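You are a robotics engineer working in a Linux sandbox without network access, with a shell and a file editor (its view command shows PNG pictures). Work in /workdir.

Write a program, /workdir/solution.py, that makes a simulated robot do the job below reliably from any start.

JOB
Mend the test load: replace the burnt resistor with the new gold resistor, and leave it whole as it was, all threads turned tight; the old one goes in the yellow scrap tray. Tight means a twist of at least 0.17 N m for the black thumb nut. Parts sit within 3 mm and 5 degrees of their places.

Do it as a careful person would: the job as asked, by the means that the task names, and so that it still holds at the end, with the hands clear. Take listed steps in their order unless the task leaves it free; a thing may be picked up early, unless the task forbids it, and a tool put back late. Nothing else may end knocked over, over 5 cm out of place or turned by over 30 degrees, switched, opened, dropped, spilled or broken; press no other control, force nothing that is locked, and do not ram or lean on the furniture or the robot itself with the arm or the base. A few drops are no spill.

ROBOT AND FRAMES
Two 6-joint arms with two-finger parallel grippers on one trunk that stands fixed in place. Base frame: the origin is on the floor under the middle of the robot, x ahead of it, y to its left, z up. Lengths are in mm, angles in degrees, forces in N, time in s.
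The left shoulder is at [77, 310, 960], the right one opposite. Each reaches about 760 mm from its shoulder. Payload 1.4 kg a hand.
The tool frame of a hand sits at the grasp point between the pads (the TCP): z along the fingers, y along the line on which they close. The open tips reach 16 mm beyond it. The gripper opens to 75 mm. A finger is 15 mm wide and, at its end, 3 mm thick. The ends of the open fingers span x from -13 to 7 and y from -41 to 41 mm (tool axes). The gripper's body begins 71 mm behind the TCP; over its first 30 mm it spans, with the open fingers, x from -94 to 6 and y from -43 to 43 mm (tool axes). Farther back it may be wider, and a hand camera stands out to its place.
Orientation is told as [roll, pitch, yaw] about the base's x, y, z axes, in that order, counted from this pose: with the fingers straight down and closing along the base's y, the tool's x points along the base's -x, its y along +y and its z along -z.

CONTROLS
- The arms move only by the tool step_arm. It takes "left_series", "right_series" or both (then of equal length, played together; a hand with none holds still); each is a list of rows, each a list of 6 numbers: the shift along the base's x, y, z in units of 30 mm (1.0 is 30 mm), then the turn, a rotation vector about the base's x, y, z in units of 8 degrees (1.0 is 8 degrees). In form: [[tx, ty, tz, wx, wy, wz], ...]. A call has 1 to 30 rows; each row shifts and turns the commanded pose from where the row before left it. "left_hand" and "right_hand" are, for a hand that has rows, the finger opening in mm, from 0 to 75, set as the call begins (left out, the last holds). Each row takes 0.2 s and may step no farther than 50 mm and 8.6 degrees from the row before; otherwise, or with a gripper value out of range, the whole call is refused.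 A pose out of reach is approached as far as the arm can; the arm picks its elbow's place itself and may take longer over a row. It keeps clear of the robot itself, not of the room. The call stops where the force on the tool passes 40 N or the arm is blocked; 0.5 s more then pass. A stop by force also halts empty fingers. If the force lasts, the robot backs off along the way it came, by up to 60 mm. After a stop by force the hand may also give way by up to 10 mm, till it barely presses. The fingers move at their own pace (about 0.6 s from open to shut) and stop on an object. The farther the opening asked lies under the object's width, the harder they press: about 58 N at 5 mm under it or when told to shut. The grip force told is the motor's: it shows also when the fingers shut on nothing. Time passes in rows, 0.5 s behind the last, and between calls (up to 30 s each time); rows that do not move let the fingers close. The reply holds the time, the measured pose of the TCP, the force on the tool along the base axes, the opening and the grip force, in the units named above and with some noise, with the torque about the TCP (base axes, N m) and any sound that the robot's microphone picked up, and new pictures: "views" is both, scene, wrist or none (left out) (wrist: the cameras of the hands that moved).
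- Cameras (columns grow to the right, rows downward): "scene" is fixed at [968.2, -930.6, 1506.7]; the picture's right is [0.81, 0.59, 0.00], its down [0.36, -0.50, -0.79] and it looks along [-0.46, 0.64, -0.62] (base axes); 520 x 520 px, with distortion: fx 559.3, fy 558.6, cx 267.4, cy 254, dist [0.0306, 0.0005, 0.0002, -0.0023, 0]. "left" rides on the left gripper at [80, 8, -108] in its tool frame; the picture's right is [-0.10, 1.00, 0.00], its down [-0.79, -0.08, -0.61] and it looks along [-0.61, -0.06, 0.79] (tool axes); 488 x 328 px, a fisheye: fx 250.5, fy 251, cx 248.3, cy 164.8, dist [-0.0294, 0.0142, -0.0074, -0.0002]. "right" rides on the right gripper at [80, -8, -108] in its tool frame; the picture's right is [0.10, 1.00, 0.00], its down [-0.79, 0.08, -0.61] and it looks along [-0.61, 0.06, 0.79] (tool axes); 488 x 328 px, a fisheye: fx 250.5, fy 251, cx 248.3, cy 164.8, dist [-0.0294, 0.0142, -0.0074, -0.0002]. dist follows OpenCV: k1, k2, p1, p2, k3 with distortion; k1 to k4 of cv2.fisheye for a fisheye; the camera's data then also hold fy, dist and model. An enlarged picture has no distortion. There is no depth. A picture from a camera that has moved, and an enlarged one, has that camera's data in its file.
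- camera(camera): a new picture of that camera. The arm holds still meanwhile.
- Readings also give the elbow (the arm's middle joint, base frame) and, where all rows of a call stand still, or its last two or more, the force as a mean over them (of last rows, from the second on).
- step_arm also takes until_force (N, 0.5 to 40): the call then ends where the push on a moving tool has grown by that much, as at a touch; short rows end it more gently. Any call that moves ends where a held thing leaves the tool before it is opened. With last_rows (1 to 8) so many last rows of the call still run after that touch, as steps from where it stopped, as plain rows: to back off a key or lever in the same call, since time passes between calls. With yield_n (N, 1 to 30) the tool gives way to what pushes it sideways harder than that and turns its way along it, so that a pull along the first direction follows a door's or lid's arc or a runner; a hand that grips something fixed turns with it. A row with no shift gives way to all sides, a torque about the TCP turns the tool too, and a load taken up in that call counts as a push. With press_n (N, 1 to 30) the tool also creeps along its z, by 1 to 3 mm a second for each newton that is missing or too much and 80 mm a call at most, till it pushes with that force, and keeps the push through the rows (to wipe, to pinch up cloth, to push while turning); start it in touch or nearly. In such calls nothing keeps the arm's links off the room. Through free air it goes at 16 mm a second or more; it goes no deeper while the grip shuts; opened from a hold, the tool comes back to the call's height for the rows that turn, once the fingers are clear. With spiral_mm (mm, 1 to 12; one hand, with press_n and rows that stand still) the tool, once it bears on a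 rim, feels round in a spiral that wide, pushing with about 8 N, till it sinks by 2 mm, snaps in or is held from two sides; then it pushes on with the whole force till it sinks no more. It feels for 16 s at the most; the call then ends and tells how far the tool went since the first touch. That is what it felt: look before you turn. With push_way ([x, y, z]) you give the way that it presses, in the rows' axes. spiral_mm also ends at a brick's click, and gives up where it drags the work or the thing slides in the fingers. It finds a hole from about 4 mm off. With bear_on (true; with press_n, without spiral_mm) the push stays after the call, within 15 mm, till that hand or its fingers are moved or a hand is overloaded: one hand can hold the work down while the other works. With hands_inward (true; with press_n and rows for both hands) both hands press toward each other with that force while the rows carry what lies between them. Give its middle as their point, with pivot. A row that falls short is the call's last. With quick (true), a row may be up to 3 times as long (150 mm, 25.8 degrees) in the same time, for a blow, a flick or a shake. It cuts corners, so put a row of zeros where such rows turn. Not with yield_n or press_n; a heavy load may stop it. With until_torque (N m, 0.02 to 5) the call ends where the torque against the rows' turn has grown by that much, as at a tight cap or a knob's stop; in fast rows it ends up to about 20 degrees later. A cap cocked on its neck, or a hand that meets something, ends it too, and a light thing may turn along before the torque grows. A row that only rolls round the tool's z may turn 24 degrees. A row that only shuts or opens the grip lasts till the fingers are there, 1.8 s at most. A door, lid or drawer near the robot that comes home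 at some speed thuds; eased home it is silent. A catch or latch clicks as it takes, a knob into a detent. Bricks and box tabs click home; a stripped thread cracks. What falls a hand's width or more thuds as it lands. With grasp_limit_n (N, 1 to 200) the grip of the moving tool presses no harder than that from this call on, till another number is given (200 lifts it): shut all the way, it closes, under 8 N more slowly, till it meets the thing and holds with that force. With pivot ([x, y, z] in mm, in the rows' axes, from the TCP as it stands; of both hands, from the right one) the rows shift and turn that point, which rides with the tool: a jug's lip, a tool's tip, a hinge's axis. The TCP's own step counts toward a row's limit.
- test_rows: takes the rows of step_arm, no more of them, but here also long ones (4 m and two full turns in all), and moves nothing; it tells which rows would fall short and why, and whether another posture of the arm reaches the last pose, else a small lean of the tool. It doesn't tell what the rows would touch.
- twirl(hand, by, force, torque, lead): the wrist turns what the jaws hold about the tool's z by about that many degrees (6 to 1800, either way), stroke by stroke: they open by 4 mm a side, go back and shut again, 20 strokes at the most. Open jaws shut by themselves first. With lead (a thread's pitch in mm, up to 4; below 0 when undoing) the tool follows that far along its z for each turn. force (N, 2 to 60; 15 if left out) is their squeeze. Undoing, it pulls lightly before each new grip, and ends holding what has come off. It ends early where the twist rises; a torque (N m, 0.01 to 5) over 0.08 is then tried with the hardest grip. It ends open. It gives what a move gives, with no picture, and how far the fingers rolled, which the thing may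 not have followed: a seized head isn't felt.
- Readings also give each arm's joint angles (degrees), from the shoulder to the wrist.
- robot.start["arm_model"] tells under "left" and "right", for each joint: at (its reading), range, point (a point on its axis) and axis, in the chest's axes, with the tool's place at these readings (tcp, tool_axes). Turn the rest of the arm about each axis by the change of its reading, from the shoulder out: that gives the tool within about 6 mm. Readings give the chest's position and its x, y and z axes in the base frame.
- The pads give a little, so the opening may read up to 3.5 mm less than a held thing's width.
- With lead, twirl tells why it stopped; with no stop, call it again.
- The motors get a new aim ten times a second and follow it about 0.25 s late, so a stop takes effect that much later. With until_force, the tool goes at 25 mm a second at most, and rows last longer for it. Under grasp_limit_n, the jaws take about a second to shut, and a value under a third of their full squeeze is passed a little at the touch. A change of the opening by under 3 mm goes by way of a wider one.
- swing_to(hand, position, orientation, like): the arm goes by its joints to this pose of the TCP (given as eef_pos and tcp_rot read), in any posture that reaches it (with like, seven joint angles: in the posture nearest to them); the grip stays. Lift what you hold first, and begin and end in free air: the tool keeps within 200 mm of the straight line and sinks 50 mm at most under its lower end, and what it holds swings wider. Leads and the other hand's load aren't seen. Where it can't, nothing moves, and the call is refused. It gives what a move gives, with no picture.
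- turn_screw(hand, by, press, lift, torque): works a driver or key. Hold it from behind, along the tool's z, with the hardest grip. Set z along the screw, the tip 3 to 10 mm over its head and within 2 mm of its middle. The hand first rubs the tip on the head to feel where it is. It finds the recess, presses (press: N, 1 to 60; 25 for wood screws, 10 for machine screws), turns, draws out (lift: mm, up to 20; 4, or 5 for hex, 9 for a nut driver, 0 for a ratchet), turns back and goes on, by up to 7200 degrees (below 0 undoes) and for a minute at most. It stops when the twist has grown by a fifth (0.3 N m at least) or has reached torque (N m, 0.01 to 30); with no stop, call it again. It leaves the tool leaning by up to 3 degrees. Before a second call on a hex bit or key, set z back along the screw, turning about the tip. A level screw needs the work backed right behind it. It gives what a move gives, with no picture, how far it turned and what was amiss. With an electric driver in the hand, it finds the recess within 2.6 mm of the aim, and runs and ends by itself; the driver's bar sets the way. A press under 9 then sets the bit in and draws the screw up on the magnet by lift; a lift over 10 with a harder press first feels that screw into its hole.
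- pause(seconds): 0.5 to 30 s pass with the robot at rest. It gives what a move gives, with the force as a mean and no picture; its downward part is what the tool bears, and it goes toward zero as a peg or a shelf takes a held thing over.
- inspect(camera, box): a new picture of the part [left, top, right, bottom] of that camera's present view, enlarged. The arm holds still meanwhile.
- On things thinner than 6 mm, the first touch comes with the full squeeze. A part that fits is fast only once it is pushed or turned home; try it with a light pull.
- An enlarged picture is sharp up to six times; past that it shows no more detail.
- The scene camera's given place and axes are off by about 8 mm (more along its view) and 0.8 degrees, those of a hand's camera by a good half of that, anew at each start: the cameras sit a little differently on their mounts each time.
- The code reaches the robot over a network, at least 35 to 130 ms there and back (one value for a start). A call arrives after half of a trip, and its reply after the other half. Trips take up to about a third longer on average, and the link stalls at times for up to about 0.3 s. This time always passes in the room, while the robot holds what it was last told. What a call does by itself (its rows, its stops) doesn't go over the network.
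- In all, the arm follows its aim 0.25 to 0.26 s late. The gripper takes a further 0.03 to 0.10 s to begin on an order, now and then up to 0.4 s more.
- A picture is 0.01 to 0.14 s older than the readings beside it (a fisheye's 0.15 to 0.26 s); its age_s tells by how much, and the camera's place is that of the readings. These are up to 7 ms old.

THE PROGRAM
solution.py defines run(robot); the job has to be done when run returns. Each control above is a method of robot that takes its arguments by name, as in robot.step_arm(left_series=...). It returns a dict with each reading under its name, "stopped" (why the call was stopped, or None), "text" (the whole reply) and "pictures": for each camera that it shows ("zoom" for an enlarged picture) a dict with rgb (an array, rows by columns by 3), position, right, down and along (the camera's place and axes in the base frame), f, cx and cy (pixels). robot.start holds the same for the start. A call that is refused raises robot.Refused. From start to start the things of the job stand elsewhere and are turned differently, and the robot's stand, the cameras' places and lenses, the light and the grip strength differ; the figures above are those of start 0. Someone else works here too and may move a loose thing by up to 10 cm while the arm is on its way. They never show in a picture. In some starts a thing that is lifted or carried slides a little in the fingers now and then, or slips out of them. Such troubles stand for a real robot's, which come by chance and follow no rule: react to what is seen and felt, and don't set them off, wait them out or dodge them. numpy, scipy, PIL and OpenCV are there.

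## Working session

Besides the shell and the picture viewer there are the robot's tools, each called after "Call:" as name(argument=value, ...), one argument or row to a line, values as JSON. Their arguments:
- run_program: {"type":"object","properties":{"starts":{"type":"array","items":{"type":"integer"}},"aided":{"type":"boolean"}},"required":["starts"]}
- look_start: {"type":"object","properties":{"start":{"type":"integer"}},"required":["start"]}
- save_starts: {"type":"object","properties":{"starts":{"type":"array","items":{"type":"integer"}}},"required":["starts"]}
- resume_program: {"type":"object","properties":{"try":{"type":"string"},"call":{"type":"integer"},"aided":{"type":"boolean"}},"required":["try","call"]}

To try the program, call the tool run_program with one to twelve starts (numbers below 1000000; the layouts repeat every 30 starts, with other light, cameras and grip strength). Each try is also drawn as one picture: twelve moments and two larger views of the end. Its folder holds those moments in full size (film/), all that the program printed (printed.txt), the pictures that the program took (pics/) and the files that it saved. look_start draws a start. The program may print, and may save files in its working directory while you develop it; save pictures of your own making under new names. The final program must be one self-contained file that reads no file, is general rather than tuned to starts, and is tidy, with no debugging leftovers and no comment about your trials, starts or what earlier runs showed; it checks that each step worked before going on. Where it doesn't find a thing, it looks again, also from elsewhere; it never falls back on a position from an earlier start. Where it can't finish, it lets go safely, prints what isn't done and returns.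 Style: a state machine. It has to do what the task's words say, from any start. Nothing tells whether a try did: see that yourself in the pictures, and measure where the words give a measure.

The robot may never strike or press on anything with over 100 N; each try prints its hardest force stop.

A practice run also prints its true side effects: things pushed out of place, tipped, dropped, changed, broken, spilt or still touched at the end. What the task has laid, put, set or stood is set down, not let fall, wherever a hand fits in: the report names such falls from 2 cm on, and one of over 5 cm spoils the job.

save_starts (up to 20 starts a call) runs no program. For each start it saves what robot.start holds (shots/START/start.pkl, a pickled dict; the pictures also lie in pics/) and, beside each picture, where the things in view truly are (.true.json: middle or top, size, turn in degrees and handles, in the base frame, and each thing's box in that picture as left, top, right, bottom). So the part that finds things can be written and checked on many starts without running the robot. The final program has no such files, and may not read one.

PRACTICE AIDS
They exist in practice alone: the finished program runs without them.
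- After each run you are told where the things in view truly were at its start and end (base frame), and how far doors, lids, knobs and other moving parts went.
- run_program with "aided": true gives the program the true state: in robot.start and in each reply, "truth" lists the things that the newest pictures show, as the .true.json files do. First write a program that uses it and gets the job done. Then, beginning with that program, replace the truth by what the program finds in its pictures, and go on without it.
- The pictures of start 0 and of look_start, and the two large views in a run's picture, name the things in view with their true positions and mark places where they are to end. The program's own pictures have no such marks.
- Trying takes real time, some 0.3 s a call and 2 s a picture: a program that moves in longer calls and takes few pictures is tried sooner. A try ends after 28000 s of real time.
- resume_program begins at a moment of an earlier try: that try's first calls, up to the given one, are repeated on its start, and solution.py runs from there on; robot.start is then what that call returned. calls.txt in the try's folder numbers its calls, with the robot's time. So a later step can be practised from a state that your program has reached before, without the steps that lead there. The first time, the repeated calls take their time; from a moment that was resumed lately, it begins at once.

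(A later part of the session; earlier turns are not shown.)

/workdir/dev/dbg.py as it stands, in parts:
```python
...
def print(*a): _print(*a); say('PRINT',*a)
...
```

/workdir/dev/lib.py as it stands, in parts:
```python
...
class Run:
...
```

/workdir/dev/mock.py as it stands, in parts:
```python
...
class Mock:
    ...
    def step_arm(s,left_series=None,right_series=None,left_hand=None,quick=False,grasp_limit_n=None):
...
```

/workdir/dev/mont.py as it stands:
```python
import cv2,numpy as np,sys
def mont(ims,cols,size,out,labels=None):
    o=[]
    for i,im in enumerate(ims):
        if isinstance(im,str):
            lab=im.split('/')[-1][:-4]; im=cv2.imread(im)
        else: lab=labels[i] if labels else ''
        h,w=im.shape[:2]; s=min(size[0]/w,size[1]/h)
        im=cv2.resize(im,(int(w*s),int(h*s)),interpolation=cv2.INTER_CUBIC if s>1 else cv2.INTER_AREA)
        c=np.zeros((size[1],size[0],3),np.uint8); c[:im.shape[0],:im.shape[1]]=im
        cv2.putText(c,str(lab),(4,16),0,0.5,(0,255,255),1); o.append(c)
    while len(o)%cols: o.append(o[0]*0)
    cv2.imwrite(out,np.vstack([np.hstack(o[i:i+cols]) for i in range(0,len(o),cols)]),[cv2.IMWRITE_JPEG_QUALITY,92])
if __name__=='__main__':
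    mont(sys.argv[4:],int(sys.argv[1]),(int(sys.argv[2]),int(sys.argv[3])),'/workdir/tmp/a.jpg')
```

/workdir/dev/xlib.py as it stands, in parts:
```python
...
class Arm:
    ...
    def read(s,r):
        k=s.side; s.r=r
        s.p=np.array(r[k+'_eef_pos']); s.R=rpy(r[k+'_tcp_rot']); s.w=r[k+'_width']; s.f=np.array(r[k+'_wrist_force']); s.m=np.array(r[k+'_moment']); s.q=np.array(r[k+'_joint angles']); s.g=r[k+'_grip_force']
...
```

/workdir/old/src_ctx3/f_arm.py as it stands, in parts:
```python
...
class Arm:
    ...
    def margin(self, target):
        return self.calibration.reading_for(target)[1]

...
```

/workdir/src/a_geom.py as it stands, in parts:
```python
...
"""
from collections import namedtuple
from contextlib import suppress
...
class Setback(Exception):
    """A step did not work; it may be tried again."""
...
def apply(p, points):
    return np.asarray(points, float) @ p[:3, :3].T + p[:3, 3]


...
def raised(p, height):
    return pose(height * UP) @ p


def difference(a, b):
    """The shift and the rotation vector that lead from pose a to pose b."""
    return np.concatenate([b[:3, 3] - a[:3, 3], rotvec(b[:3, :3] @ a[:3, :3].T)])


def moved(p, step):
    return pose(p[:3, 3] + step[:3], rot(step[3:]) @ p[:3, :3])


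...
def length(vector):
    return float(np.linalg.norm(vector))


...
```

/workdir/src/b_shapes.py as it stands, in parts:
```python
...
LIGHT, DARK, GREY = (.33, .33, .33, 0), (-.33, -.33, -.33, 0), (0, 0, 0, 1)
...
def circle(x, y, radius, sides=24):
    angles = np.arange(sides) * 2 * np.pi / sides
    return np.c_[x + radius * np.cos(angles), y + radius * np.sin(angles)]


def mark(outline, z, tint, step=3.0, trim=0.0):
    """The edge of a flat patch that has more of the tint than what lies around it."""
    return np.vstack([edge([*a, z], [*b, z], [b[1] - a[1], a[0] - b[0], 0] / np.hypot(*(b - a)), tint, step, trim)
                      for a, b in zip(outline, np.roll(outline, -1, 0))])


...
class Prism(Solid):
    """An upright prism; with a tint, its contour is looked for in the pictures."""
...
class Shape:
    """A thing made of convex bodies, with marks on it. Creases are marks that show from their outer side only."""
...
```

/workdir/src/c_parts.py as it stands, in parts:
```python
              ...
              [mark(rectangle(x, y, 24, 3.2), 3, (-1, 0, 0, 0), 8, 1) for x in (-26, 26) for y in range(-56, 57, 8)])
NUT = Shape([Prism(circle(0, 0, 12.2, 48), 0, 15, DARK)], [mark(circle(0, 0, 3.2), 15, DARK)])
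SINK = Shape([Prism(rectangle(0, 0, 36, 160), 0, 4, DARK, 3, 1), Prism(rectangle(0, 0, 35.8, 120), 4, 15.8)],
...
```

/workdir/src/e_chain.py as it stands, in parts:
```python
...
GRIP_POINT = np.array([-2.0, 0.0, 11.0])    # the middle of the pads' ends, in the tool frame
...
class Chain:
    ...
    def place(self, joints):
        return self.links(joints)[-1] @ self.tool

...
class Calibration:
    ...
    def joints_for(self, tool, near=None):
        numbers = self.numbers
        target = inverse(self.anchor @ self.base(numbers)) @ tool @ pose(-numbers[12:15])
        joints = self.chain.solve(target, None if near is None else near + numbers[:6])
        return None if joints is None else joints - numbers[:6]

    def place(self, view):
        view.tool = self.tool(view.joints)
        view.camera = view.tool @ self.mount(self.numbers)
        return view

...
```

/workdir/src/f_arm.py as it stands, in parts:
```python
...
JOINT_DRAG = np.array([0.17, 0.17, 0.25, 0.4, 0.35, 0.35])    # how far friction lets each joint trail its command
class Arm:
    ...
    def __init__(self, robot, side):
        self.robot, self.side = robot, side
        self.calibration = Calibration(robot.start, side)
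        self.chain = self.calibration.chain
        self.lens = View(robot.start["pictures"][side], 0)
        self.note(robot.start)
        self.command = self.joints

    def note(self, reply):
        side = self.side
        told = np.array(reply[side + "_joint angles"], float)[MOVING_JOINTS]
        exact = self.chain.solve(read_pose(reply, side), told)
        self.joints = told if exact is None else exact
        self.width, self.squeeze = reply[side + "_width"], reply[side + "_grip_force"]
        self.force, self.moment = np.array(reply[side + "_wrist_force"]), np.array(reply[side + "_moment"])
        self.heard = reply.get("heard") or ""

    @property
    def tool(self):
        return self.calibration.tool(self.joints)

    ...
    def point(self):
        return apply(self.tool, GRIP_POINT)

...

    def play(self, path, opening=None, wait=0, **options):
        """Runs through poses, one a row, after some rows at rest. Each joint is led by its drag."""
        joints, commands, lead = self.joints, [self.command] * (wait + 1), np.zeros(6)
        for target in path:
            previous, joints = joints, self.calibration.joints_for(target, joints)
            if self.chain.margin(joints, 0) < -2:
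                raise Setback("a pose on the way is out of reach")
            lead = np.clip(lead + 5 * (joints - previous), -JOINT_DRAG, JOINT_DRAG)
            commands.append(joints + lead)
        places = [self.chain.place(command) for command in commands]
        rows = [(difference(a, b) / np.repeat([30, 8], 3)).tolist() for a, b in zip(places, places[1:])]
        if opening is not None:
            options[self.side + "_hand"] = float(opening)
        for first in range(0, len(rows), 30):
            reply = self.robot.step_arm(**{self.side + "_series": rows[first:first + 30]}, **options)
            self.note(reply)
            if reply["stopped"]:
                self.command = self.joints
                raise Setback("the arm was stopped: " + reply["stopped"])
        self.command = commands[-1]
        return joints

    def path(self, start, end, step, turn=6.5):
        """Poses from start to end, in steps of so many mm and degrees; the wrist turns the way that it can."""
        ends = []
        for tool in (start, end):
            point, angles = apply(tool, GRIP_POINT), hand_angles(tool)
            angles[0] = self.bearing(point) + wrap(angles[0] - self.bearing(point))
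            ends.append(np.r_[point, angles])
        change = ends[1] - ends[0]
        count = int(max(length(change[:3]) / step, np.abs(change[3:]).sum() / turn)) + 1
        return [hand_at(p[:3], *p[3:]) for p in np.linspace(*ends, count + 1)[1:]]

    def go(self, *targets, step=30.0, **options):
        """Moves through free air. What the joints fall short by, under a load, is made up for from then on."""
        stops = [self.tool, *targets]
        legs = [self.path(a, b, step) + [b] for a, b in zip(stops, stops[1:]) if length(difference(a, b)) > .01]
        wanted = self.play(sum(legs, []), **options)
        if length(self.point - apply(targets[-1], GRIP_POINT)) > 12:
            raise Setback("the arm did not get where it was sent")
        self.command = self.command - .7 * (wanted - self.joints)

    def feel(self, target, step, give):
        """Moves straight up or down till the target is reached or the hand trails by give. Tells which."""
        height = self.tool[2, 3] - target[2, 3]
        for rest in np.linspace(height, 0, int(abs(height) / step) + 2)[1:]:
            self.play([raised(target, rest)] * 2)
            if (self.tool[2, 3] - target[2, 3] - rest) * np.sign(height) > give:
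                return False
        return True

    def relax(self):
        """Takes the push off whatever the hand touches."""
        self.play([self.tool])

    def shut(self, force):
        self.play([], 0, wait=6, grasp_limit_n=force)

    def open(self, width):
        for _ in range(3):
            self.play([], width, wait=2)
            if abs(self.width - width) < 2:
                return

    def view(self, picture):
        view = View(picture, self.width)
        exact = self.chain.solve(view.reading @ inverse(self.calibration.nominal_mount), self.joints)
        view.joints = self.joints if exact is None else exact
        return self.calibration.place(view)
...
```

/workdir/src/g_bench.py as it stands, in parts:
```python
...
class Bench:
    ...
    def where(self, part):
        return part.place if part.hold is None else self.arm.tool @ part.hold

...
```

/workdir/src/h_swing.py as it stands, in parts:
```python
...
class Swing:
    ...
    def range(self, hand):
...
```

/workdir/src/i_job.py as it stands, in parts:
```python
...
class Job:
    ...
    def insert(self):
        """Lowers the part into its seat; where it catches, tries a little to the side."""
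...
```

```bash
cd /workdir; grep -n "STATE" runs/012_start2/log.txt | awk '{print $1,$2,$4,$6,$7,$8,$9,$10}' | head -150
```

```text
1:[0 0] begin move the right hand out
2:[0 0] make_room move the right hand out
4:[1 2.2] finish move the right hand out
6:[1 2.2] begin find the case tries 0
7:[1 2.2] find_case find the case tries 0.25
11:[3 5.2] finish find the case tries 0.25
13:[3 5.2] begin calibrate hand and camera tries
14:[3 5.2] calibrate calibrate hand and camera tries
31:[13 20.7] finish calibrate hand and camera tries
33:[13 20.7] begin find the scrap tray and
34:[13 20.7] survey find the scrap tray and
41:[19 26.4] finish find the scrap tray and
43:[19 26.4] begin take off the left thumb
44:[19 26.4] take_out take off the left thumb
49:[24 31.2] unscrew take off the left thumb
100:[74 167.3] carry take off the left thumb
103:[76 171.6] set_down take off the left thumb
115:[87 182.0] let_go take off the left thumb
119:[90 185.7] begin take off the left thumb
120:[90 185.7] take_out take off the left thumb
123:[92 188.3] finish take off the left thumb
125:[92 188.3] begin take off the right thumb
126:[92 188.3] take_out take off the right thumb
131:[97 193.1] unscrew take off the right thumb
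204:[169 358.5] carry take off the right thumb
207:[171 361.6] set_down take off the right thumb
217:[180 369.9] let_go take off the right thumb
221:[183 373.4] begin take off the right thumb
222:[183 373.4] take_out take off the right thumb
225:[185 375.8] finish take off the right thumb
227:[185 375.8] begin take off the cover tries
228:[185 375.8] take_out take off the cover tries
233:[190 380.7] plan_hold take off the cover tries
234:[190 380.7] approach take off the cover tries
239:[194 385.6] grasp take off the cover tries
245:[199 392.2] lift take off the cover tries
252:[205 398.7] carry take off the cover tries
255:[207 402.9] set_down take off the cover tries
264:[215 410.4] let_go take off the cover tries
268:[218 413.8] begin take off the cover tries
269:[218 413.8] take_out take off the cover tries
272:[220 415.5] finish take off the cover tries
274:[220 415.5] begin find the burnt resistor tries
275:[220 415.5] find_burnt find the burnt resistor tries
278:[222 419.2] finish find the burnt resistor tries
280:[222 419.2] begin take out the heat sink
281:[222 419.2] take_out take out the heat sink
286:[227 424.9] plan_hold take out the heat sink
287:[227 424.9] approach take out the heat sink
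292:[231 431.4] grasp take out the heat sink
298:[236 438.5] lift take out the heat sink
309:[246 449.0] carry take out the heat sink
312:[248 453.9] set_down take out the heat sink
321:[256 461.3] let_go take out the heat sink
325:[259 465.0] begin take out the heat sink
326:[259 465.0] take_out take out the heat sink
329:[261 467.2] finish take out the heat sink
331:[261 467.2] begin read the labels tries 0
332:[261 467.2] read_labels read the labels tries 0.25
335:[263 471.6] finish read the labels tries 0.25
337:[263 471.6] begin put the burnt resistor in
338:[263 471.6] scrap put the burnt resistor in
341:[265 474.1] plan_hold put the burnt resistor in
342:[265 474.1] approach put the burnt resistor in
347:[269 479.5] grasp put the burnt resistor in
353:[274 486.3] lift put the burnt resistor in
360:[279 491.8] carry put the burnt resistor in
364:[282 498.0] set_down put the burnt resistor in
374:[291 506.3] let_go put the burnt resistor in
378:[294 510.2] begin put the burnt resistor in
379:[294 510.2] scrap put the burnt resistor in
384:[298 513.1] finish put the burnt resistor in
386:[298 513.1] begin fit the new resistor tries
387:[298 513.1] put_in fit the new resistor tries
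392:[302 518.5] plan_hold fit the new resistor tries
393:[302 518.5] approach fit the new resistor tries
400:[306 524.5] grasp fit the new resistor tries
406:[311 531.0] lift fit the new resistor tries
411:[315 535.5] carry fit the new resistor tries
414:[317 541.3] set_down fit the new resistor tries
423:[325 548.7] let_go fit the new resistor tries
427:[328 552.3] begin fit the new resistor tries
428:[328 552.3] put_in fit the new resistor tries
432:[330 556.8] approach fit the new resistor tries
439:[334 560.5] grasp fit the new resistor tries
445:[339 567.2] lift fit the new resistor tries
450:[343 571.7] carry fit the new resistor tries
453:[345 575.2] insert fit the new resistor tries
473:[363 588.2] press_home fit the new resistor tries
528:[411 636.5] recover fit the new resistor tries
534:[416 641.5] carry fit the new resistor tries
537:[418 642.8] insert fit the new resistor tries
557:[436 655.4] press_home fit the new resistor tries
611:[483 702.9] recover fit the new resistor tries
617:[488 707.8] carry fit the new resistor tries
620:[490 709.0] insert fit the new resistor tries
639:[507 720.6] press_home fit the new resistor tries
694:[555 769.0] recover fit the new resistor tries
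700:[560 773.9] carry fit the new resistor tries
703:[562 775.3] insert fit the new resistor tries
726:[582 789.0] press_home fit the new resistor tries
773:[623 830.6] recover fit the new resistor tries
779:[628 835.5] carry fit the new resistor tries
782:[630 836.8] insert fit the new resistor tries
805:[651 848.3] recover fit the new resistor tries
811:[656 853.2] carry fit the new resistor tries
814:[658 854.5] insert fit the new resistor tries
836:[678 868.2] press_home fit the new resistor tries
892:[725 915.4] recover fit the new resistor tries
898:[730 920.3] carry fit the new resistor tries
901:[732 921.6] insert fit the new resistor tries
928:[758 938.3] press_home fit the new resistor tries
991:[813 993.8] let_go fit the new resistor tries
996:[816 998.3] begin fit the new resistor tries
997:[816 998.3] put_in fit the new resistor tries
1002:[819 1001.5] finish fit the new resistor tries
1004:[819 1001.5] begin fit the heat sink tries
1005:[819 1001.5] put_in fit the heat sink tries
1008:[821 1005.9] approach fit the heat sink tries
1013:[825 1010.6] grasp fit the heat sink tries
1019:[830 1017.7] lift fit the heat sink tries
1024:[834 1022.3] carry fit the heat sink tries
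1027:[836 1027.5] insert fit the heat sink tries
1050:[857 1039.2] recover fit the heat sink tries
1061:[867 1049.1] carry fit the heat sink tries
1064:[869 1050.5] insert fit the heat sink tries
1087:[890 1062.0] recover fit the heat sink tries
1098:[900 1072.0] carry fit the heat sink tries
1101:[902 1073.3] insert fit the heat sink tries
1124:[923 1084.9] recover fit the heat sink tries
1135:[933 1094.9] carry fit the heat sink tries
1138:[935 1096.3] insert fit the heat sink tries
1172:[968 1121.9] let_go fit the heat sink tries
1176:[971 1125.3] begin fit the heat sink tries
1177:[971 1125.3] put_in fit the heat sink tries
1181:[974 1128.2] finish fit the heat sink tries
1183:[974 1128.2] begin fit the cover tries 0
1184:[974 1128.2] put_in fit the cover tries 0.25
1187:[976 1131.8] approach fit the cover tries 0.25
1192:[980 1135.6] grasp fit the cover tries 0.25
1199:[986 1143.3] lift fit the cover tries 0.25
1204:[990 1147.7] carry fit the cover tries 0.25
1207:[992 1152.1] insert fit the cover tries 0.25
1230:[1013 1162.8] recover fit the cover tries 1.25
1237:[1019 1168.9] carry fit the cover tries 1.25
1240:[1021 1170.2] insert fit the cover tries 1.25
1263:[1042 1181.0] recover fit the cover tries 2.25
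1270:[1048 1186.9] carry fit the cover tries 2.25
1273:[1050 1188.2] insert fit the cover tries 2.25
1303:[1079 1207.2] let_go fit the cover tries 2.25
```

```bash
cd /workdir; awk -F'[][ ]' '$2>=19 && $2<=92' runs/012_start2/log.txt | cut -c1-230
```

```text
[19 26.4]   fit BLOCK [-46.16 165.94   9.94] [-3.97  1.1   8.97] d [-2.08  0.46  1.94] sup 0.77 99
[19 26.4]   fit BLOCK [-46.14 165.93   9.84] [-3.95  1.15  8.96] d [-5.82  1.69  9.84] sup 0.77 99
[19 26.4] STATE finish | find the scrap tray and the new resistor tries 0.25
[19 26.4] TRUTH [('black hea', [410.0, 0.0, 844.0], -90.0, 0), ('red vente', [410.0, 0.0, 864.0], -90.0, 0), ('gold resi', [410.0, 42.0, 826.0], -90.0, 0), ('gold resi', [365.0, 167.0, 818.0], 99.0, 0), ('gold resi', [410.0, -42.0
[19 26.4] STATE begin | take off the left thumb nut tries 0
[19 26.4] STATE take_out | take off the left thumb nut tries 0.25
[20 28.6]    travel.go at [-45.4 100.8 146.1] [-33.   8.  -0.] err [ 0.4 -1.5  1.  -0.3 -0.3  0.1] F [-2.7  2.6 -1. ] M [ 0.01 -0.02 -0.04] w 59.8 0.1
[21 28.6]   fit COVER [-0.73 -1.49 52.  ] [-0.03 -0.11 -0.04] d [-0.73 -1.49 -0.  ] sup 0.98 338
[22 28.6]   fit NUT [-1.04 73.32 56.94] [ 0.16  0.16 -3.73] d [-1.04  1.32  1.94] sup 0.84 81
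[23 31.2]    travel.go at [-99.9  90.8 191. ] [-0.  8.  0.] err [ 0.1  0.8  1.   0.4 -0.  -0.2] F [-1.3  1.6 -1.8] M [-0.03 -0.01 -0.06] w 0.0 40.4
[24 31.2] STATE unscrew | take off the left thumb nut tries 0.25
[25 36.8]    travel.go at [ 1.2 72.8 97.4] [-123.   20.    0.] err [ 1.1  0.8  0.5 -0.  -0.1  0.1] F [-4.9  1.7 -1. ] M [ 0.02 -0.01  0.  ] w 43.6 0.1
[26 36.8]   fit COVER [ 2.    0.85 51.18] [-0.04 -0.12  0.3 ] d [ 2.    0.85 -0.82] sup 0.94 353
[27 38.1]    measure.go at [-0.4 70.7 70.8] [-123.   20.    0.] err [-0.4 -1.3 -1.  -0.  -0.1  0.1] F [-0.5  0.3  1.2] M [ 0.01  0.01 -0.06] w 43.6 0.0
[28 38.1]   fit COVER [-0.93 -0.82 52.11] [-0.03 -0.08 -0.1 ] d [-0.93 -0.82  0.11] sup 0.84 322
[29 42.0]    measure.go at [-0.4 72.7 70.1] [-34.  20.  -0.] err [-0.4  0.8 -1.7 -0.   0.1 -0.4] F [ 4.2 -1.2 -1. ] M [ 0.    0.01 -0.03] w 43.6 0.0
[30 42.0]   fit COVER [ 0.58  0.47 53.23] [ 0.01 -0.29 -0.2 ] d [0.58 0.47 1.23] sup 0.97 294
[31 45.9]    measure.go at [ 0.3 71.7 74. ] [57. 20. -0.] err [ 0.3 -0.4  2.2  0.3 -0.2 -0. ] F [-4.3  4.  -1. ] M [-0.06  0.   -0.06] w 43.6 0.0
[32 45.9]   fit COVER [-1.96  1.37 50.23] [0.56 0.07 0.22] d [-1.96  1.37 -1.77] sup 0.91 335
[33 52.7]    measure.go at [ 1.6 71.5 72.8] [-123.   20.   -0.] err [1.1 0.4 1.2 0.1 0.2 0.4] F [-1.   0.4  0.5] M [0.02 0.01 0.01] w 43.6 0.1
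[34 52.7]   fit COVER [ 0.97 -0.38 52.03] [-0.33  0.11 -0.01] d [ 0.97 -0.38  0.03] sup 0.86 326
[35 52.7]   fit NUT [ 0.8  73.14 56.06] [ 0.1  -0.01 -0.54] d [0.8  1.14 1.19] sup 0.84 77
[36 54.4]    unscrew.go at [-0.2 72.5 65. ] [-124.   20.    0.] err [ 0.3  1.1 -1.2 -0.2 -0.1 -0.1] F [ 3.8 -1.6  1.7] M [0.07 0.03 0.03] w 43.4 0.0
[37 58.5]    unscrew.stroke at [-0.8 72.5 65.9] [57. 20.  0.] err [ 0.2  0.1 -0.9  0.2  0.2  0.1] F [ 0.2  1.8 -2.9] M [-0.27 -0.07 -0.1 ] w 23.4 33.2
[38 61.5]    unscrew.back at [-0.5 71.3 67.3] [-123.   20.   -0.] err [-0.1 -0.2  0.7  0.   0.1  0.2] F [ 2.2 -2.   0.1] M [ 0.04 -0.01  0.07] w 40.2 0.1
[39 61.5]   fit COVER [-0.92  0.77 51.61] [-0.01  0.04  0.01] d [-0.92  0.77 -0.39] sup 0.89 320
[40 62.6]    unscrew at [ 0.5 72.  65.5] [-123.   20.    0.] err [ 0.5 -0.  -0.9  0.1 -0.1 -0. ] F [ 5.4 -2.1  1.5] M [0.04 0.01 0.04] w 40.2 0.1
[41 67.2]    unscrew.stroke at [-1.  71.5 67.6] [56. 20. -0.] err [-0.7 -0.3 -0.1 -0.1  0.1 -0.4] F [-3.5  3.  -2.2] M [ 0.03  0.07 -0.02] w 23.5 14.8
[42 70.7]    unscrew.back at [-0.1 71.7 67.6] [-123.   20.   -0.] err [-0.1 -0.3  0.6 -0.1  0.1 -0.1] F [-5.9  2.5 -0.3] M [-0.02 -0.02  0.04] w 39.7 0.1
[43 75.4]    unscrew.stroke at [-0.2 71.7 67.8] [56. 20.  0.] err [ 0.1 -0.1 -0.4  0.1  0.2  0. ] F [ 3.3 -1.3  1.9] M [-0.11  0.11 -0.02] w 23.7 10.6
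[44 78.9]    unscrew.back at [ 0.2 72.3 67.5] [-123.   20.   -0.] err [ 0.2  0.3  0.   0.1  0.1 -0.1] F [-6.5  3.1 -0.1] M [ 0.   -0.01  0.03] w 39.3 0.1
[45 83.7]    unscrew.stroke at [-0.3 72.6 67.5] [56. 20.  0.] err [-0.   0.8 -1.2  0.1  0.2 -0. ] F [-4.6  3.9 -5.5] M [-0.1  -0.11 -0.06] w 23.4 10.1
[46 87.3]    unscrew.back at [ 0.5 71.1 68.1] [-123.   20.    0.] err [ 0.5 -0.8  0.1 -0.2  0.1  0.1] F [ 2.2 -1.8  1.8] M [-0.01  0.04  0.06] w 40.3 0.0
[47 92.0]    unscrew.stroke at [-0.9 71.6 68.3] [56. 20.  0.] err [-0.6 -0.3 -0.9  0.3  0.1 -0.1] F [-4.6  6.  -2.8] M [-0.25 -0.11 -0.04] w 23.0 13.0
[48 95.4]    unscrew.back at [ 0.4 71.5 68.3] [-123.   20.   -0.] err [ 0.4 -0.4 -0.2 -0.   0.2  0.3] F [-5.2  2.2  0.3] M [ 0.04 -0.02  0.04] w 39.8 0.1
[49 95.4]   fit COVER [ 1.13 -0.59 53.25] [ 0.01 -0.04 -0.01] d [ 1.13 -0.59  1.25] sup 0.89 318
[50 96.5]    unscrew at [ 0.6 71.9 69.1] [-124.   20.    0.] err [ 0.6 -0.2  0.7  0.2 -0.2 -0.2] F [-2.   0.2 -2. ] M [-0.04 -0.01  0.05] w 39.8 0.0
[51 101.1]    unscrew.stroke at [-1.7 71.8 70.7] [56. 20.  0.] err [-0.4 -0.5  2.3  0.1 -0.1 -0.5] F [-4.1  4.3  5. ] M [-0.07  0.15 -0.07] w 22.7 14.5
[52 104.6]    unscrew.back at [ 0.4 71.9 68.8] [-123.   20.    0.] err [ 0.4 -0.1 -0.2  0.  -0.1  0.2] F [-4.9  1.4 -0.4] M [ 0.01 -0.01  0.03] w 39.8 0.0
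[53 109.2]    unscrew.stroke at [-1.9 71.8 68.5] [56. 20.  0.] err [-0.4 -0.6 -0.5  0.1  0.4 -0.1] F [-5.4  5.3 -1.5] M [-0.24 -0.16 -0.08] w 23.0 14.3
[54 112.6]    unscrew.back at [ 1.6 71.3 69.8] [-123.   20.   -0.] err [ 1.6 -0.7  0.4 -0.2  0.2  0.3] F [-4.4  0.5 -1.1] M [ 0.   -0.04  0.02] w 39.6 0.1
[55 117.4]    unscrew.stroke at [-1.6 72.1 69.7] [56. 20.  0.] err [-0.1 -0.3  0.2  0.2  0.4 -0. ] F [-4.9  5.  -0.8] M [-0.21 -0.04 -0.06] w 22.6 16.4
[56 120.9]    unscrew.back at [ 1.2 71.5 70.5] [-123.   20.   -0.] err [ 1.2 -0.5  0.5  0.   0.1  0.1] F [-5.6  2.8 -0.2] M [-0.04 -0.01  0.09] w 40.1 0.0
[57 125.6]    unscrew.stroke at [-1.6 72.  70.4] [56. 20.  0.] err [-0.2 -0.3  0.4  0.1  0.3 -0.4] F [-4.7  5.3  0.5] M [-0.1   0.   -0.11] w 22.9 16.7
[58 129.0]    unscrew.back at [ 2.3 71.7 70.7] [-123.   20.   -0.] err [ 2.3 -0.3  0.3 -0.1  0.2  0.1] F [-5.2  1.7 -0.6] M [-0.01 -0.03  0.06] w 40.0 0.0
[59 129.0]   fit COVER [-0.41  0.48 51.35] [ 0.01  0.07 -0.04] d [-0.41  0.48 -0.65] sup 0.87 313
[60 130.1]    unscrew at [ 1.4 70.9 69.5] [-123.   20.   -0.] err [ 1.4 -1.1 -0.9  0.2  0.  -0. ] F [ 0.  -0.1 -0.9] M [ 0.   -0.03  0.03] w 40.0 0.0
[61 134.9]    unscrew.stroke at [-1.9 70.6 70.4] [56. 20.  0.] err [-0.8 -1.3 -0.6 -0.1  0.4 -0.1] F [-4.8  4.2 -1.8] M [-0.13  0.   -0.01] w 22.4 16.6
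[62 138.3]    unscrew.back at [ 1.8 71.2 72.3] [-123.   20.    0.] err [ 1.8 -0.8  1.4 -0.  -0.   0.3] F [-4.9  2.2  0.4] M [-0.02 -0.04  0.02] w 39.8 0.1
[63 142.9]    unscrew.stroke at [-1.4 70.9 71.4] [56. 20.  0.] err [-0.3 -1.  -0.1 -0.   0.5 -0.2] F [-5.5  5.3 -0.7] M [-0.27 -0.16 -0.09] w 22.8 16.1
[64 146.4]    unscrew.back at [ 1.6 72.  72.5] [-123.   20.   -0.] err [1.6 0.  1.1 0.  0.  0.3] F [-1.9  0.3 -0.7] M [-0.04 -0.04  0.07] w 39.7 0.0
[65 151.0]    unscrew.stroke at [-1.2 71.1 72.7] [56. 20.  1.] err [ 0.  -0.8  0.7 -0.   0.7 -0.1] F [-4.   4.2 -1.2] M [-0.08  0.04 -0.07] w 22.7 16.8
[66 154.4]    unscrew.back at [ 1.8 71.4 72.6] [-123.   20.   -0.] err [ 1.8 -0.6  0.7  0.   0.   0.1] F [-5.4  2.  -0.8] M [-0.01 -0.01  0.05] w 39.8 0.0
[67 159.1]    unscrew.stroke at [-0.9 70.9 73.3] [56. 20.  0.] err [ 0.2 -1.   1.2  0.1  0.3 -0. ] F [-4.5  2.8 -0.9] M [-0.01 -0.02 -0.04] w 22.7 16.9
[68 160.1]    unscrew.feel at [ 1.6 69.7 78.1] [57. 20.  0.] err [ 2.5 -1.3  3.2 -0.2 -0.2 -0. ] F [-3.2  1.9 -1. ] M [-0.03  0.    0.02] w 22.7 16.4
[69 161.1]    unscrew.feel at [ 1.  68.9 77.4] [56. 20.  0.] err [ 1.9 -2.   0.9 -0.2 -0.2 -0.1] F [ 0.6 -0.2  1.3] M [-0.02  0.02 -0.01] w 22.7 16.2
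[70 162.1]    unscrew.feel at [ 0.1 71.7 78.1] [57. 20.  1.] err [ 1.1  0.8  0.1 -0.   0.3  0.2] F [ 0.7 -0.6  0.2] M [ 0.01 -0.02 -0.02] w 22.7 16.6
[71 163.1]    unscrew.feel at [ 1.1 69.8 79.6] [56. 20.  0.] err [ 2.  -1.1 -0.1 -0.1 -0.  -0. ] F [-0.6  1.3 -1.6] M [-0.05  0.03  0.  ] w 22.7 16.2
[72 164.1]    unscrew.feel at [-1.  71.2 81.8] [57. 20.  1.] err [-0.1  0.3  0.5  0.1  0.3  0.2] F [-2.   2.1 -0.7] M [-0.02  0.05 -0.03] w 22.7 16.2
[73 165.9]    shut at [-1.5 71.1 81.5] [56. 20.  1.] err  F [ 2.4 -0.3  0.6] M [-0.04  0.06 -0.04] w 22.5 37.6
[74 167.3]    unscrew.go at [ 1.6 70.2 95.8] [57. 20.  0.] err [ 3.  -0.8  2.3 -0.2 -0.2  0.1] F [ 1.9 -1.6 -0.2] M [ 0.03 -0.05  0.03] w 22.5 37.4
[74 167.3] STATE carry | take off the left thumb nut tries 0.25
[75 167.3]   fit NUT [ 2.91 72.71 83.2 ] [ 0.17 -0.25  0.16] d [ 0.45  1.4  -0.31] sup 0.51 37
[76 171.6]    travel.go at [-76.6  -0.6  47.8] [-3. 19.  0.] err [-2.  -0.8 -2.9 -0.   0.4  0.1] F [ 0.4 -0.7  0.9] M [0.04 0.02 0.02] w 22.5 36.9
[76 171.6] STATE set_down | take off the left thumb nut tries 0.25
[77 171.6]   fit NUT [-73.74  -1.13  34.99] [  1.41  -0.12 -59.95] d [ 0.39 -0.35 -0.08] sup 0.65 44
[78 172.9]    set_down.go at [-73.2   1.9  46.1] [-3. 19. -0.] err [1.2 1.4 0.3 0.3 0.1 0. ] F [ 1.7 -1.8 -0.8] M [0.02 0.01 0.  ] w 22.5 37.0
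[79 173.9]    set_down.feel at [-75.3  -0.1  39.5] [-3. 19. -1.] err [-0.9 -0.6 -0.6 -0.2 -0.  -0.2] F [-0.4  1.2  0.9] M [ 0.02  0.   -0.03] w 22.5 37.6
[80 174.9]    set_down.feel at [-73.4   2.3  33.7] [-3. 19. -1.] err [ 0.9  1.7 -0.3  0.2 -0.2  0.3] F [-0.2  0.1  1.2] M [ 0.02  0.06 -0.02] w 22.5 37.5
[81 175.9]    set_down.feel at [-76.1   0.4  27.7] [-3. 19. -1.] err [-1.7 -0.1 -0.2  0.1  0.2 -0.2] F [-2.7  3.8  0.2] M [0.01 0.03 0.04] w 22.5 36.7
[82 176.9]    set_down.feel at [-73.    1.3  24.5] [-3. 19. -1.] err [ 1.3  0.8 -0.9  0.1 -0.2  0.2] F [-2.2  3.1  0.3] M [-0.02  0.04 -0.04] w 22.5 37.6
[83 177.9]    set_down.feel at [-75.7  -0.1  22.5] [-3. 19. -1.] err [-1.2 -0.5 -0.5 -0.2  0.1 -0.2] F [-0.3  1.7  1.1] M [0.   0.01 0.  ] w 22.5 38.2
[84 179.0]    set_down.feel at [-72.2   0.2  22.1] [-3. 19. -1.] err [ 2.2 -0.3  1.3 -0.1 -0.3  0.2] F [-1.9  1.8 -0.1] M [ 0.02  0.01 -0.01] w 22.5 37.4
[85 180.0]    set_down.feel at [-75.6  -0.6  19.3] [-3. 19. -1.] err [-1.2 -1.1  0.9 -0.2 -0.  -0.3] F [ 2.4 -1.9  5.9] M [0.04 0.   0.01] w 22.5 36.9
[86 181.0]    set_down.feel at [-74.1   1.1  18.8] [-3. 19. -1.] err [ 0.3  0.6  2.7 -0.1 -0.   0.1] F [ 0.6 -0.9  7.8] M [ 0.06  0.03 -0.01] w 22.5 37.2
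[87 182.0]    set_down.feel at [-75.2   0.1  18. ] [-3. 19. -1.] err [-0.9 -0.4  4.2  0.1 -0.3 -0.2] F [-0.3  0.2 11.7] M [ 0.06 -0.01  0.02] w 22.5 37.1
[87 182.0] STATE let_go | take off the left thumb nut tries 0.25
[88 182.8]    let_go.relax at [-74.8   0.1  19.5] [-3. 19. -1.] err [ 0.4  0.1  1.5 -0.1 -0.1  0.1] F [-0.6  1.6 -0.3] M [ 0.01 -0.04  0.02] w 22.5 37.3
[89 184.0]    open at [-74.7   0.   19.5] [-3. 19. -1.] err  F [-0.7  0.8  0.5] M [-0.01  0.03  0.05] w 44.4 0.0
[90 185.7]    let_go.go at [-73.9   0.4  50.7] [-3. 19. -1.] err [ 0.9  0.4  1.2 -0.   0.   0.1] F [ 0.2 -0.5 -2.1] M [-0.02 -0.04 -0.02] w 44.4 0.0
[90 185.7] STATE begin | take off the left thumb nut tries 0.25
[90 185.7] STATE take_out | take off the left thumb nut tries 0.5
[91 188.3]    travel.go at [-110.2   38.2   98. ] [-48.   8.  -0.] err [-0.8 -1.9  1.3 -0.4  0.1 -0.3] F [-0.2  1.4 -1.8] M [-0.03 -0.04  0.02] w 44.4 0.0
[92 188.3]   fit NUT [-76.23   0.18  10.26] [ -0.27   0.53 -60.78] d [-3.92  0.58  3.56] sup 0.76 70
[92 188.3] STATE finish | take off the left thumb nut tries 0.5
[92 188.3] TRUTH [('black hea', [410.0, 0.0, 844.0], -90.0, 0), ('red vente', [410.0, 0.0, 864.0], -90.0, 0), ('gold resi', [410.0, 42.0, 826.0], -90.0, 0), ('gold resi', [365.0, 167.0, 818.0], 99.0, 0), ('gold resi', [410.0, -42.
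[92 188.3] STATE begin | take off the right thumb nut tries 0
[92 188.3] STATE take_out | take off the right thumb nut tries 0.25
```

```bash
cd /workdir; python - <<'E'
import sys; sys.path.insert(0,'dev')
from lib import *
R=Run('012_start2')
for i in (30,200,365): print(R.D['calls'][i][0],{k:v for k,v in R.D['calls'][i][2].items() if k!='truth'})
E
tail -5 runs/012_start2/calls.txt | cut -c1-300; grep -n "snap\|pop" runs/012_start2/calls.txt | head -5 | cut -c1-300; ls runs/012_start2
```

```text
step_arm {'stopped': None, 'clock': 45.9, 'left_eef_pos': [411.4, 64.3, 886.1], 'left_tcp_rot': [-1.5, -21.1, 56.7], 'left_wrist_force': [-4.3, 4.0, -1.0], 'left_moment': [-0.06, 0.0, -0.06], 'left_width': 43.6, 'left_grip_force': 0.0, 'left_joint angles': [36.4, 34.8, 0.0, 79.4, 65.3, 111.1, 92.7], 'left_elbow': [197.5, 199.4, 1174.9], 'right_eef_pos': [228.5, -302.4, 1027.3], 'right_tcp_rot': [-0.4, 0.2, 0.0], 'right_wrist_force': [-0.3, 0.5, 0.0], 'right_moment': [0.02, 0.01, -0.05], 'right_width': 75.3, 'right_grip_force': 0.2, 'right_joint angles': [-0.3, -11.8, 0.0, 104.3, 87.7, 90.4, -0.3], 'right_elbow': [25.9, -300.2, 1219.4], "left joints allow a turn about the tool's z of": [220.0, -20.0], 'chest position': [-0.0, 0.1, 960.0], 'chest axes': [[1.0, 0.0, 0.0], [0.0, 1.0, 0.0], [0.0, 0.0, 1.0]]}
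step_arm {'stopped': None, 'clock': 394.2, 'left_eef_pos': [406.8, -7.0, 888.4], 'left_tcp_rot': [-0.1, -22.7, -0.3], 'left_wrist_force': [2.3, -0.6, -1.5], 'left_moment': [0.02, 0.01, 0.04], 'left_width': 55.9, 'left_grip_force': 33.3, 'left_joint angles': [43.5, 36.1, 0.0, 77.7, 49.2, 105.2, 40.9], 'left_elbow': [187.7, 180.2, 1174.5], 'right_eef_pos': [228.0, -302.1, 1027.5], 'right_tcp_rot': [-0.2, 0.3, 0.2], 'right_wrist_force': [0.3, 0.1, 0.7], 'right_moment': [0.01, -0.02, 0.02], 'right_width': 75.3, 'right_grip_force': 0.0, 'right_joint angles': [-0.3, -11.8, 0.0, 104.3, 87.8, 90.2, -0.5], 'right_elbow': [25.9, -300.2, 1219.4], "left joints allow a turn about the tool's z of": [160.0, -70.0], 'chest position': [-0.0, 0.1, 960.0], 'chest axes': [[1.0, 0.0, 0.0], [0.0, 1.0, 0.0], [0.0, 0.0, 1.0]]}
step_arm {'stopped': None, 'clock': 591.3, 'left_eef_pos': [404.5, -4.1, 842.6], 'left_tcp_rot': [0.0, -25.1, 1.0], 'left_wrist_force': [-3.2, 2.1, 11.1], 'left_moment': [0.04, 0.02, 0.03], 'left_width': 17.3, 'left_grip_force': 33.1, 'left_joint angles': [44.2, 36.8, 0.0, 87.7, 37.2, 107.5, 42.3], 'left_elbow': [188.9, 173.4, 1170.5], 'right_eef_pos': [228.0, -302.0, 1027.5], 'right_tcp_rot': [-0.2, 0.3, 0.2], 'right_wrist_force': [0.4, -0.1, 0.1], 'right_moment': [0.0, 0.0, 0.0], 'right_width': 75.3, 'right_grip_force': 0.0, 'right_joint angles': [-0.3, -11.8, 0.0, 104.3, 87.8, 90.2, -0.5], 'right_elbow': [25.9, -300.2, 1219.4], "left joints allow a turn about the tool's z of": [160.0, -70.0], 'chest position': [-0.2, 0.1, 960.0], 'chest axes': [[1.0, 0.0, 0.0002], [0.0, 1.0, 0.0], [-0.0002, 0.0, 1.0]]}
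1827 1984.2 s step_arm
1828 1985.2 s step_arm
1829 1986.1 s step_arm
1830 1988.1 s step_arm
1831 1990.3 s step_arm
calls.txt
ckpt
dbg.pkl
film
film.png
log.txt
pics
printed.txt
solution.py
```

```bash
cd /workdir; mkdir -p old/src_ctx6; cp src/*.py old/src_ctx6/
python - <<'E'
import re
s=open('src/f_arm.py').read()
s=s.replace('''        self.note(robot.start)
        self.command = self.joints
''','''        self.lead = np.zeros(6)
        self.note(robot.start)
        self.adopt()
''')
s=s.replace('''        self.heard = reply.get("heard") or ""
''','''        self.sounds += re.findall("snap|pop|crack", str(reply.get("heard")))

    def adopt(self):
        """Takes the place where the arm has come to rest for the one that it was sent to."""
        self.aim, self.command = self.joints, self.chain.place(self.joints + self.lead)
''')
s=s.replace("        self.lead = np.zeros(6)\n        self.note","        self.lead, self.sounds = np.zeros(6), []\n        self.note")
a=s.index("    def play("); b=s.index("    def path(")
s=s[:a]+'''    def joints_at(self, target, near):
        joints = self.calibration.joints_for(target, near)
        if self.chain.margin(joints, 0) < -2:
            raise Setback("a pose on the way is out of reach")
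        return joints

    def drive(self, plan, opening=None, **options):
        """Runs through joint angles, one set a row. Each joint is led by its drag."""
        aim, lead, command, rows = self.aim, self.lead, self.command, []
        for joints in plan:
            aim, lead = joints, np.clip(lead + 4 * (joints - aim), -JOINT_DRAG, JOINT_DRAG)
            change = difference(command, self.chain.place(aim + lead))
            count = int(max(length(change[:3]) / 48, length(change[3:]) / 8.2) / (3 if "quick" in options else 1)) + 1
            step = np.r_[(change[:3] / count).round(1), (change[3:] / count).round(2)]
            command = moved(command, count * step)
            rows += [(step / np.repeat([30, 8], 3)).tolist()] * count
        if opening is not None:
            options[self.side + "_hand"] = float(opening)
        for first in range(0, len(rows), 30):
            reply = self.robot.step_arm(**{self.side + "_series": rows[first:first + 30]}, **options)
            self.note(reply)
            if reply["stopped"]:
                self.lead = np.zeros(6)
                self.adopt()
                raise Setback("the arm was stopped: " + reply["stopped"])
        self.aim, self.lead, self.command = aim, lead, command

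    def play(self, path, opening=None, wait=0, **options):
        """Runs through poses, one a row, after some rows at rest."""
        plan = [self.aim] * (wait + 1)
        for target in path:
            plan.append(self.joints_at(target, plan[-1]))
        self.drive(plan[1:], opening, **options)

'''+s[b:]
a=s.index("    def go("); b=s.index("    def shut(")
s=s[:a]+'''    def go(self, *targets, step=30.0, **options):
        """Moves through free air."""
        stops = [self.calibration.tool(self.aim), *targets]
        legs = [self.path(a, b, step) for a, b in zip(stops, stops[1:]) if length(difference(a, b)) > .01]
        self.play([tool for leg in legs for tool in leg + leg[-1:]], **options)
        if length(self.point - apply(targets[-1], GRIP_POINT)) > 12:
            self.adopt()
            raise Setback("the arm did not get where it was sent")

    def settle(self, target, tolerance=.8):
        """Comes down to a pose exactly. Each joint arrives from one side, so that its play always lies the same way."""
        joints = self.joints_at(target, self.aim)
        run_up = self.joints_at(raised(target, 5), joints) - joints
        run_up += np.where(run_up < -.03, -.5, .5)
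        for _ in range(3):
            self.drive([joints + share * run_up for share in (1, 1, .7, .4, .15, 0)])
            self.adopt()
            if length(self.point - apply(target, GRIP_POINT)) < tolerance:
                return

    def feel(self, height, step, give):
        """Moves straight up or down by a height, unless the hand comes to trail by give. Tells whether it got there."""
        start, before = self.calibration.tool(self.aim), self.point[2]
        for part in np.linspace(0, height, int(abs(height) / step) + 2)[1:]:
            self.play([raised(start, part - np.sign(height) * min(step, abs(height)) * rest) for rest in (.3, 0)])
            if (before + part - self.point[2]) * np.sign(height) > give:
                return False
        return True

    def relax(self):
        """Takes the push off whatever the hand touches."""
        self.aim, self.lead = self.joints, np.zeros(6)
        self.drive([self.aim] * 2)

'''+s[b:]
open('src/f_arm.py','w').write(s)
s=open('src/a_geom.py').read()
s=s.replace("from collections import namedtuple","import re\nfrom collections import namedtuple")
open('src/a_geom.py','w').write(s)
for f in ('src/b_shapes.py','src/c_parts.py'):
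    s=open(f).read()
    s=s.replace("NUT = Shape([Prism(circle(0, 0, 12.2, 48), 0, 15, DARK)], [mark(circle(0, 0, 3.2), 15, DARK)])","NUT = Shape([Prism(circle(0, 0, 12.25, 48), 3, 15, DARK), Prism(circle(0, 0, 7), 0, 3)],\n            [mark(circle(0, 0, 3.35), 15, DARK)])")
    open(f,'w').write(s)
E
grep -n "NUT = " -A1 src/*.py; cat runs/012_start2/printed.txt | tail -30
```

```text
src/c_parts.py:35:NUT = Shape([Prism(circle(0, 0, 12.25, 48), 3, 15, DARK), Prism(circle(0, 0, 7), 0, 3)],
src/c_parts.py-36-            [mark(circle(0, 0, 3.35), 15, DARK)])
Could not fit the new resistor: the resistor does not snap in
Could not fit the new resistor: the resistor does not snap in
Could not fit the new resistor: the resistor does not snap in
Could not fit the new resistor: the arm was stopped: stopped in row 2 (left hand): the force on the tool passed its limit at 40 N (the readings are from after the stop); the commanded pose is now the measured one
Could not fit the new resistor: the new resistor does not come into line
Could not fit the new resistor: the resistor does not snap in
Could not fit the heat sink: the heat sink does not come into line
Could not fit the heat sink: the heat sink does not come into line
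Could not fit the heat sink: the heat sink does not come into line
Could not fit the cover: the cover does not come into line
Could not fit the cover: the cover does not come into line
Could not fit the left thumb nut: the left thumb nut does not come into line
Could not fit the left thumb nut: the left thumb nut does not come into line
Could not fit the left thumb nut: row 1 steps farther than a row can; nothing moved
Could not fit the left thumb nut: the left thumb nut does not come into line
Could not fit the left thumb nut: the thread does not take
Could not fit the left thumb nut: the left thumb nut does not come into line
Could not fit the left thumb nut: the left thumb nut does not come into line
Not done: fit the left thumb nut; fit the right thumb nut; take the hand clear
```

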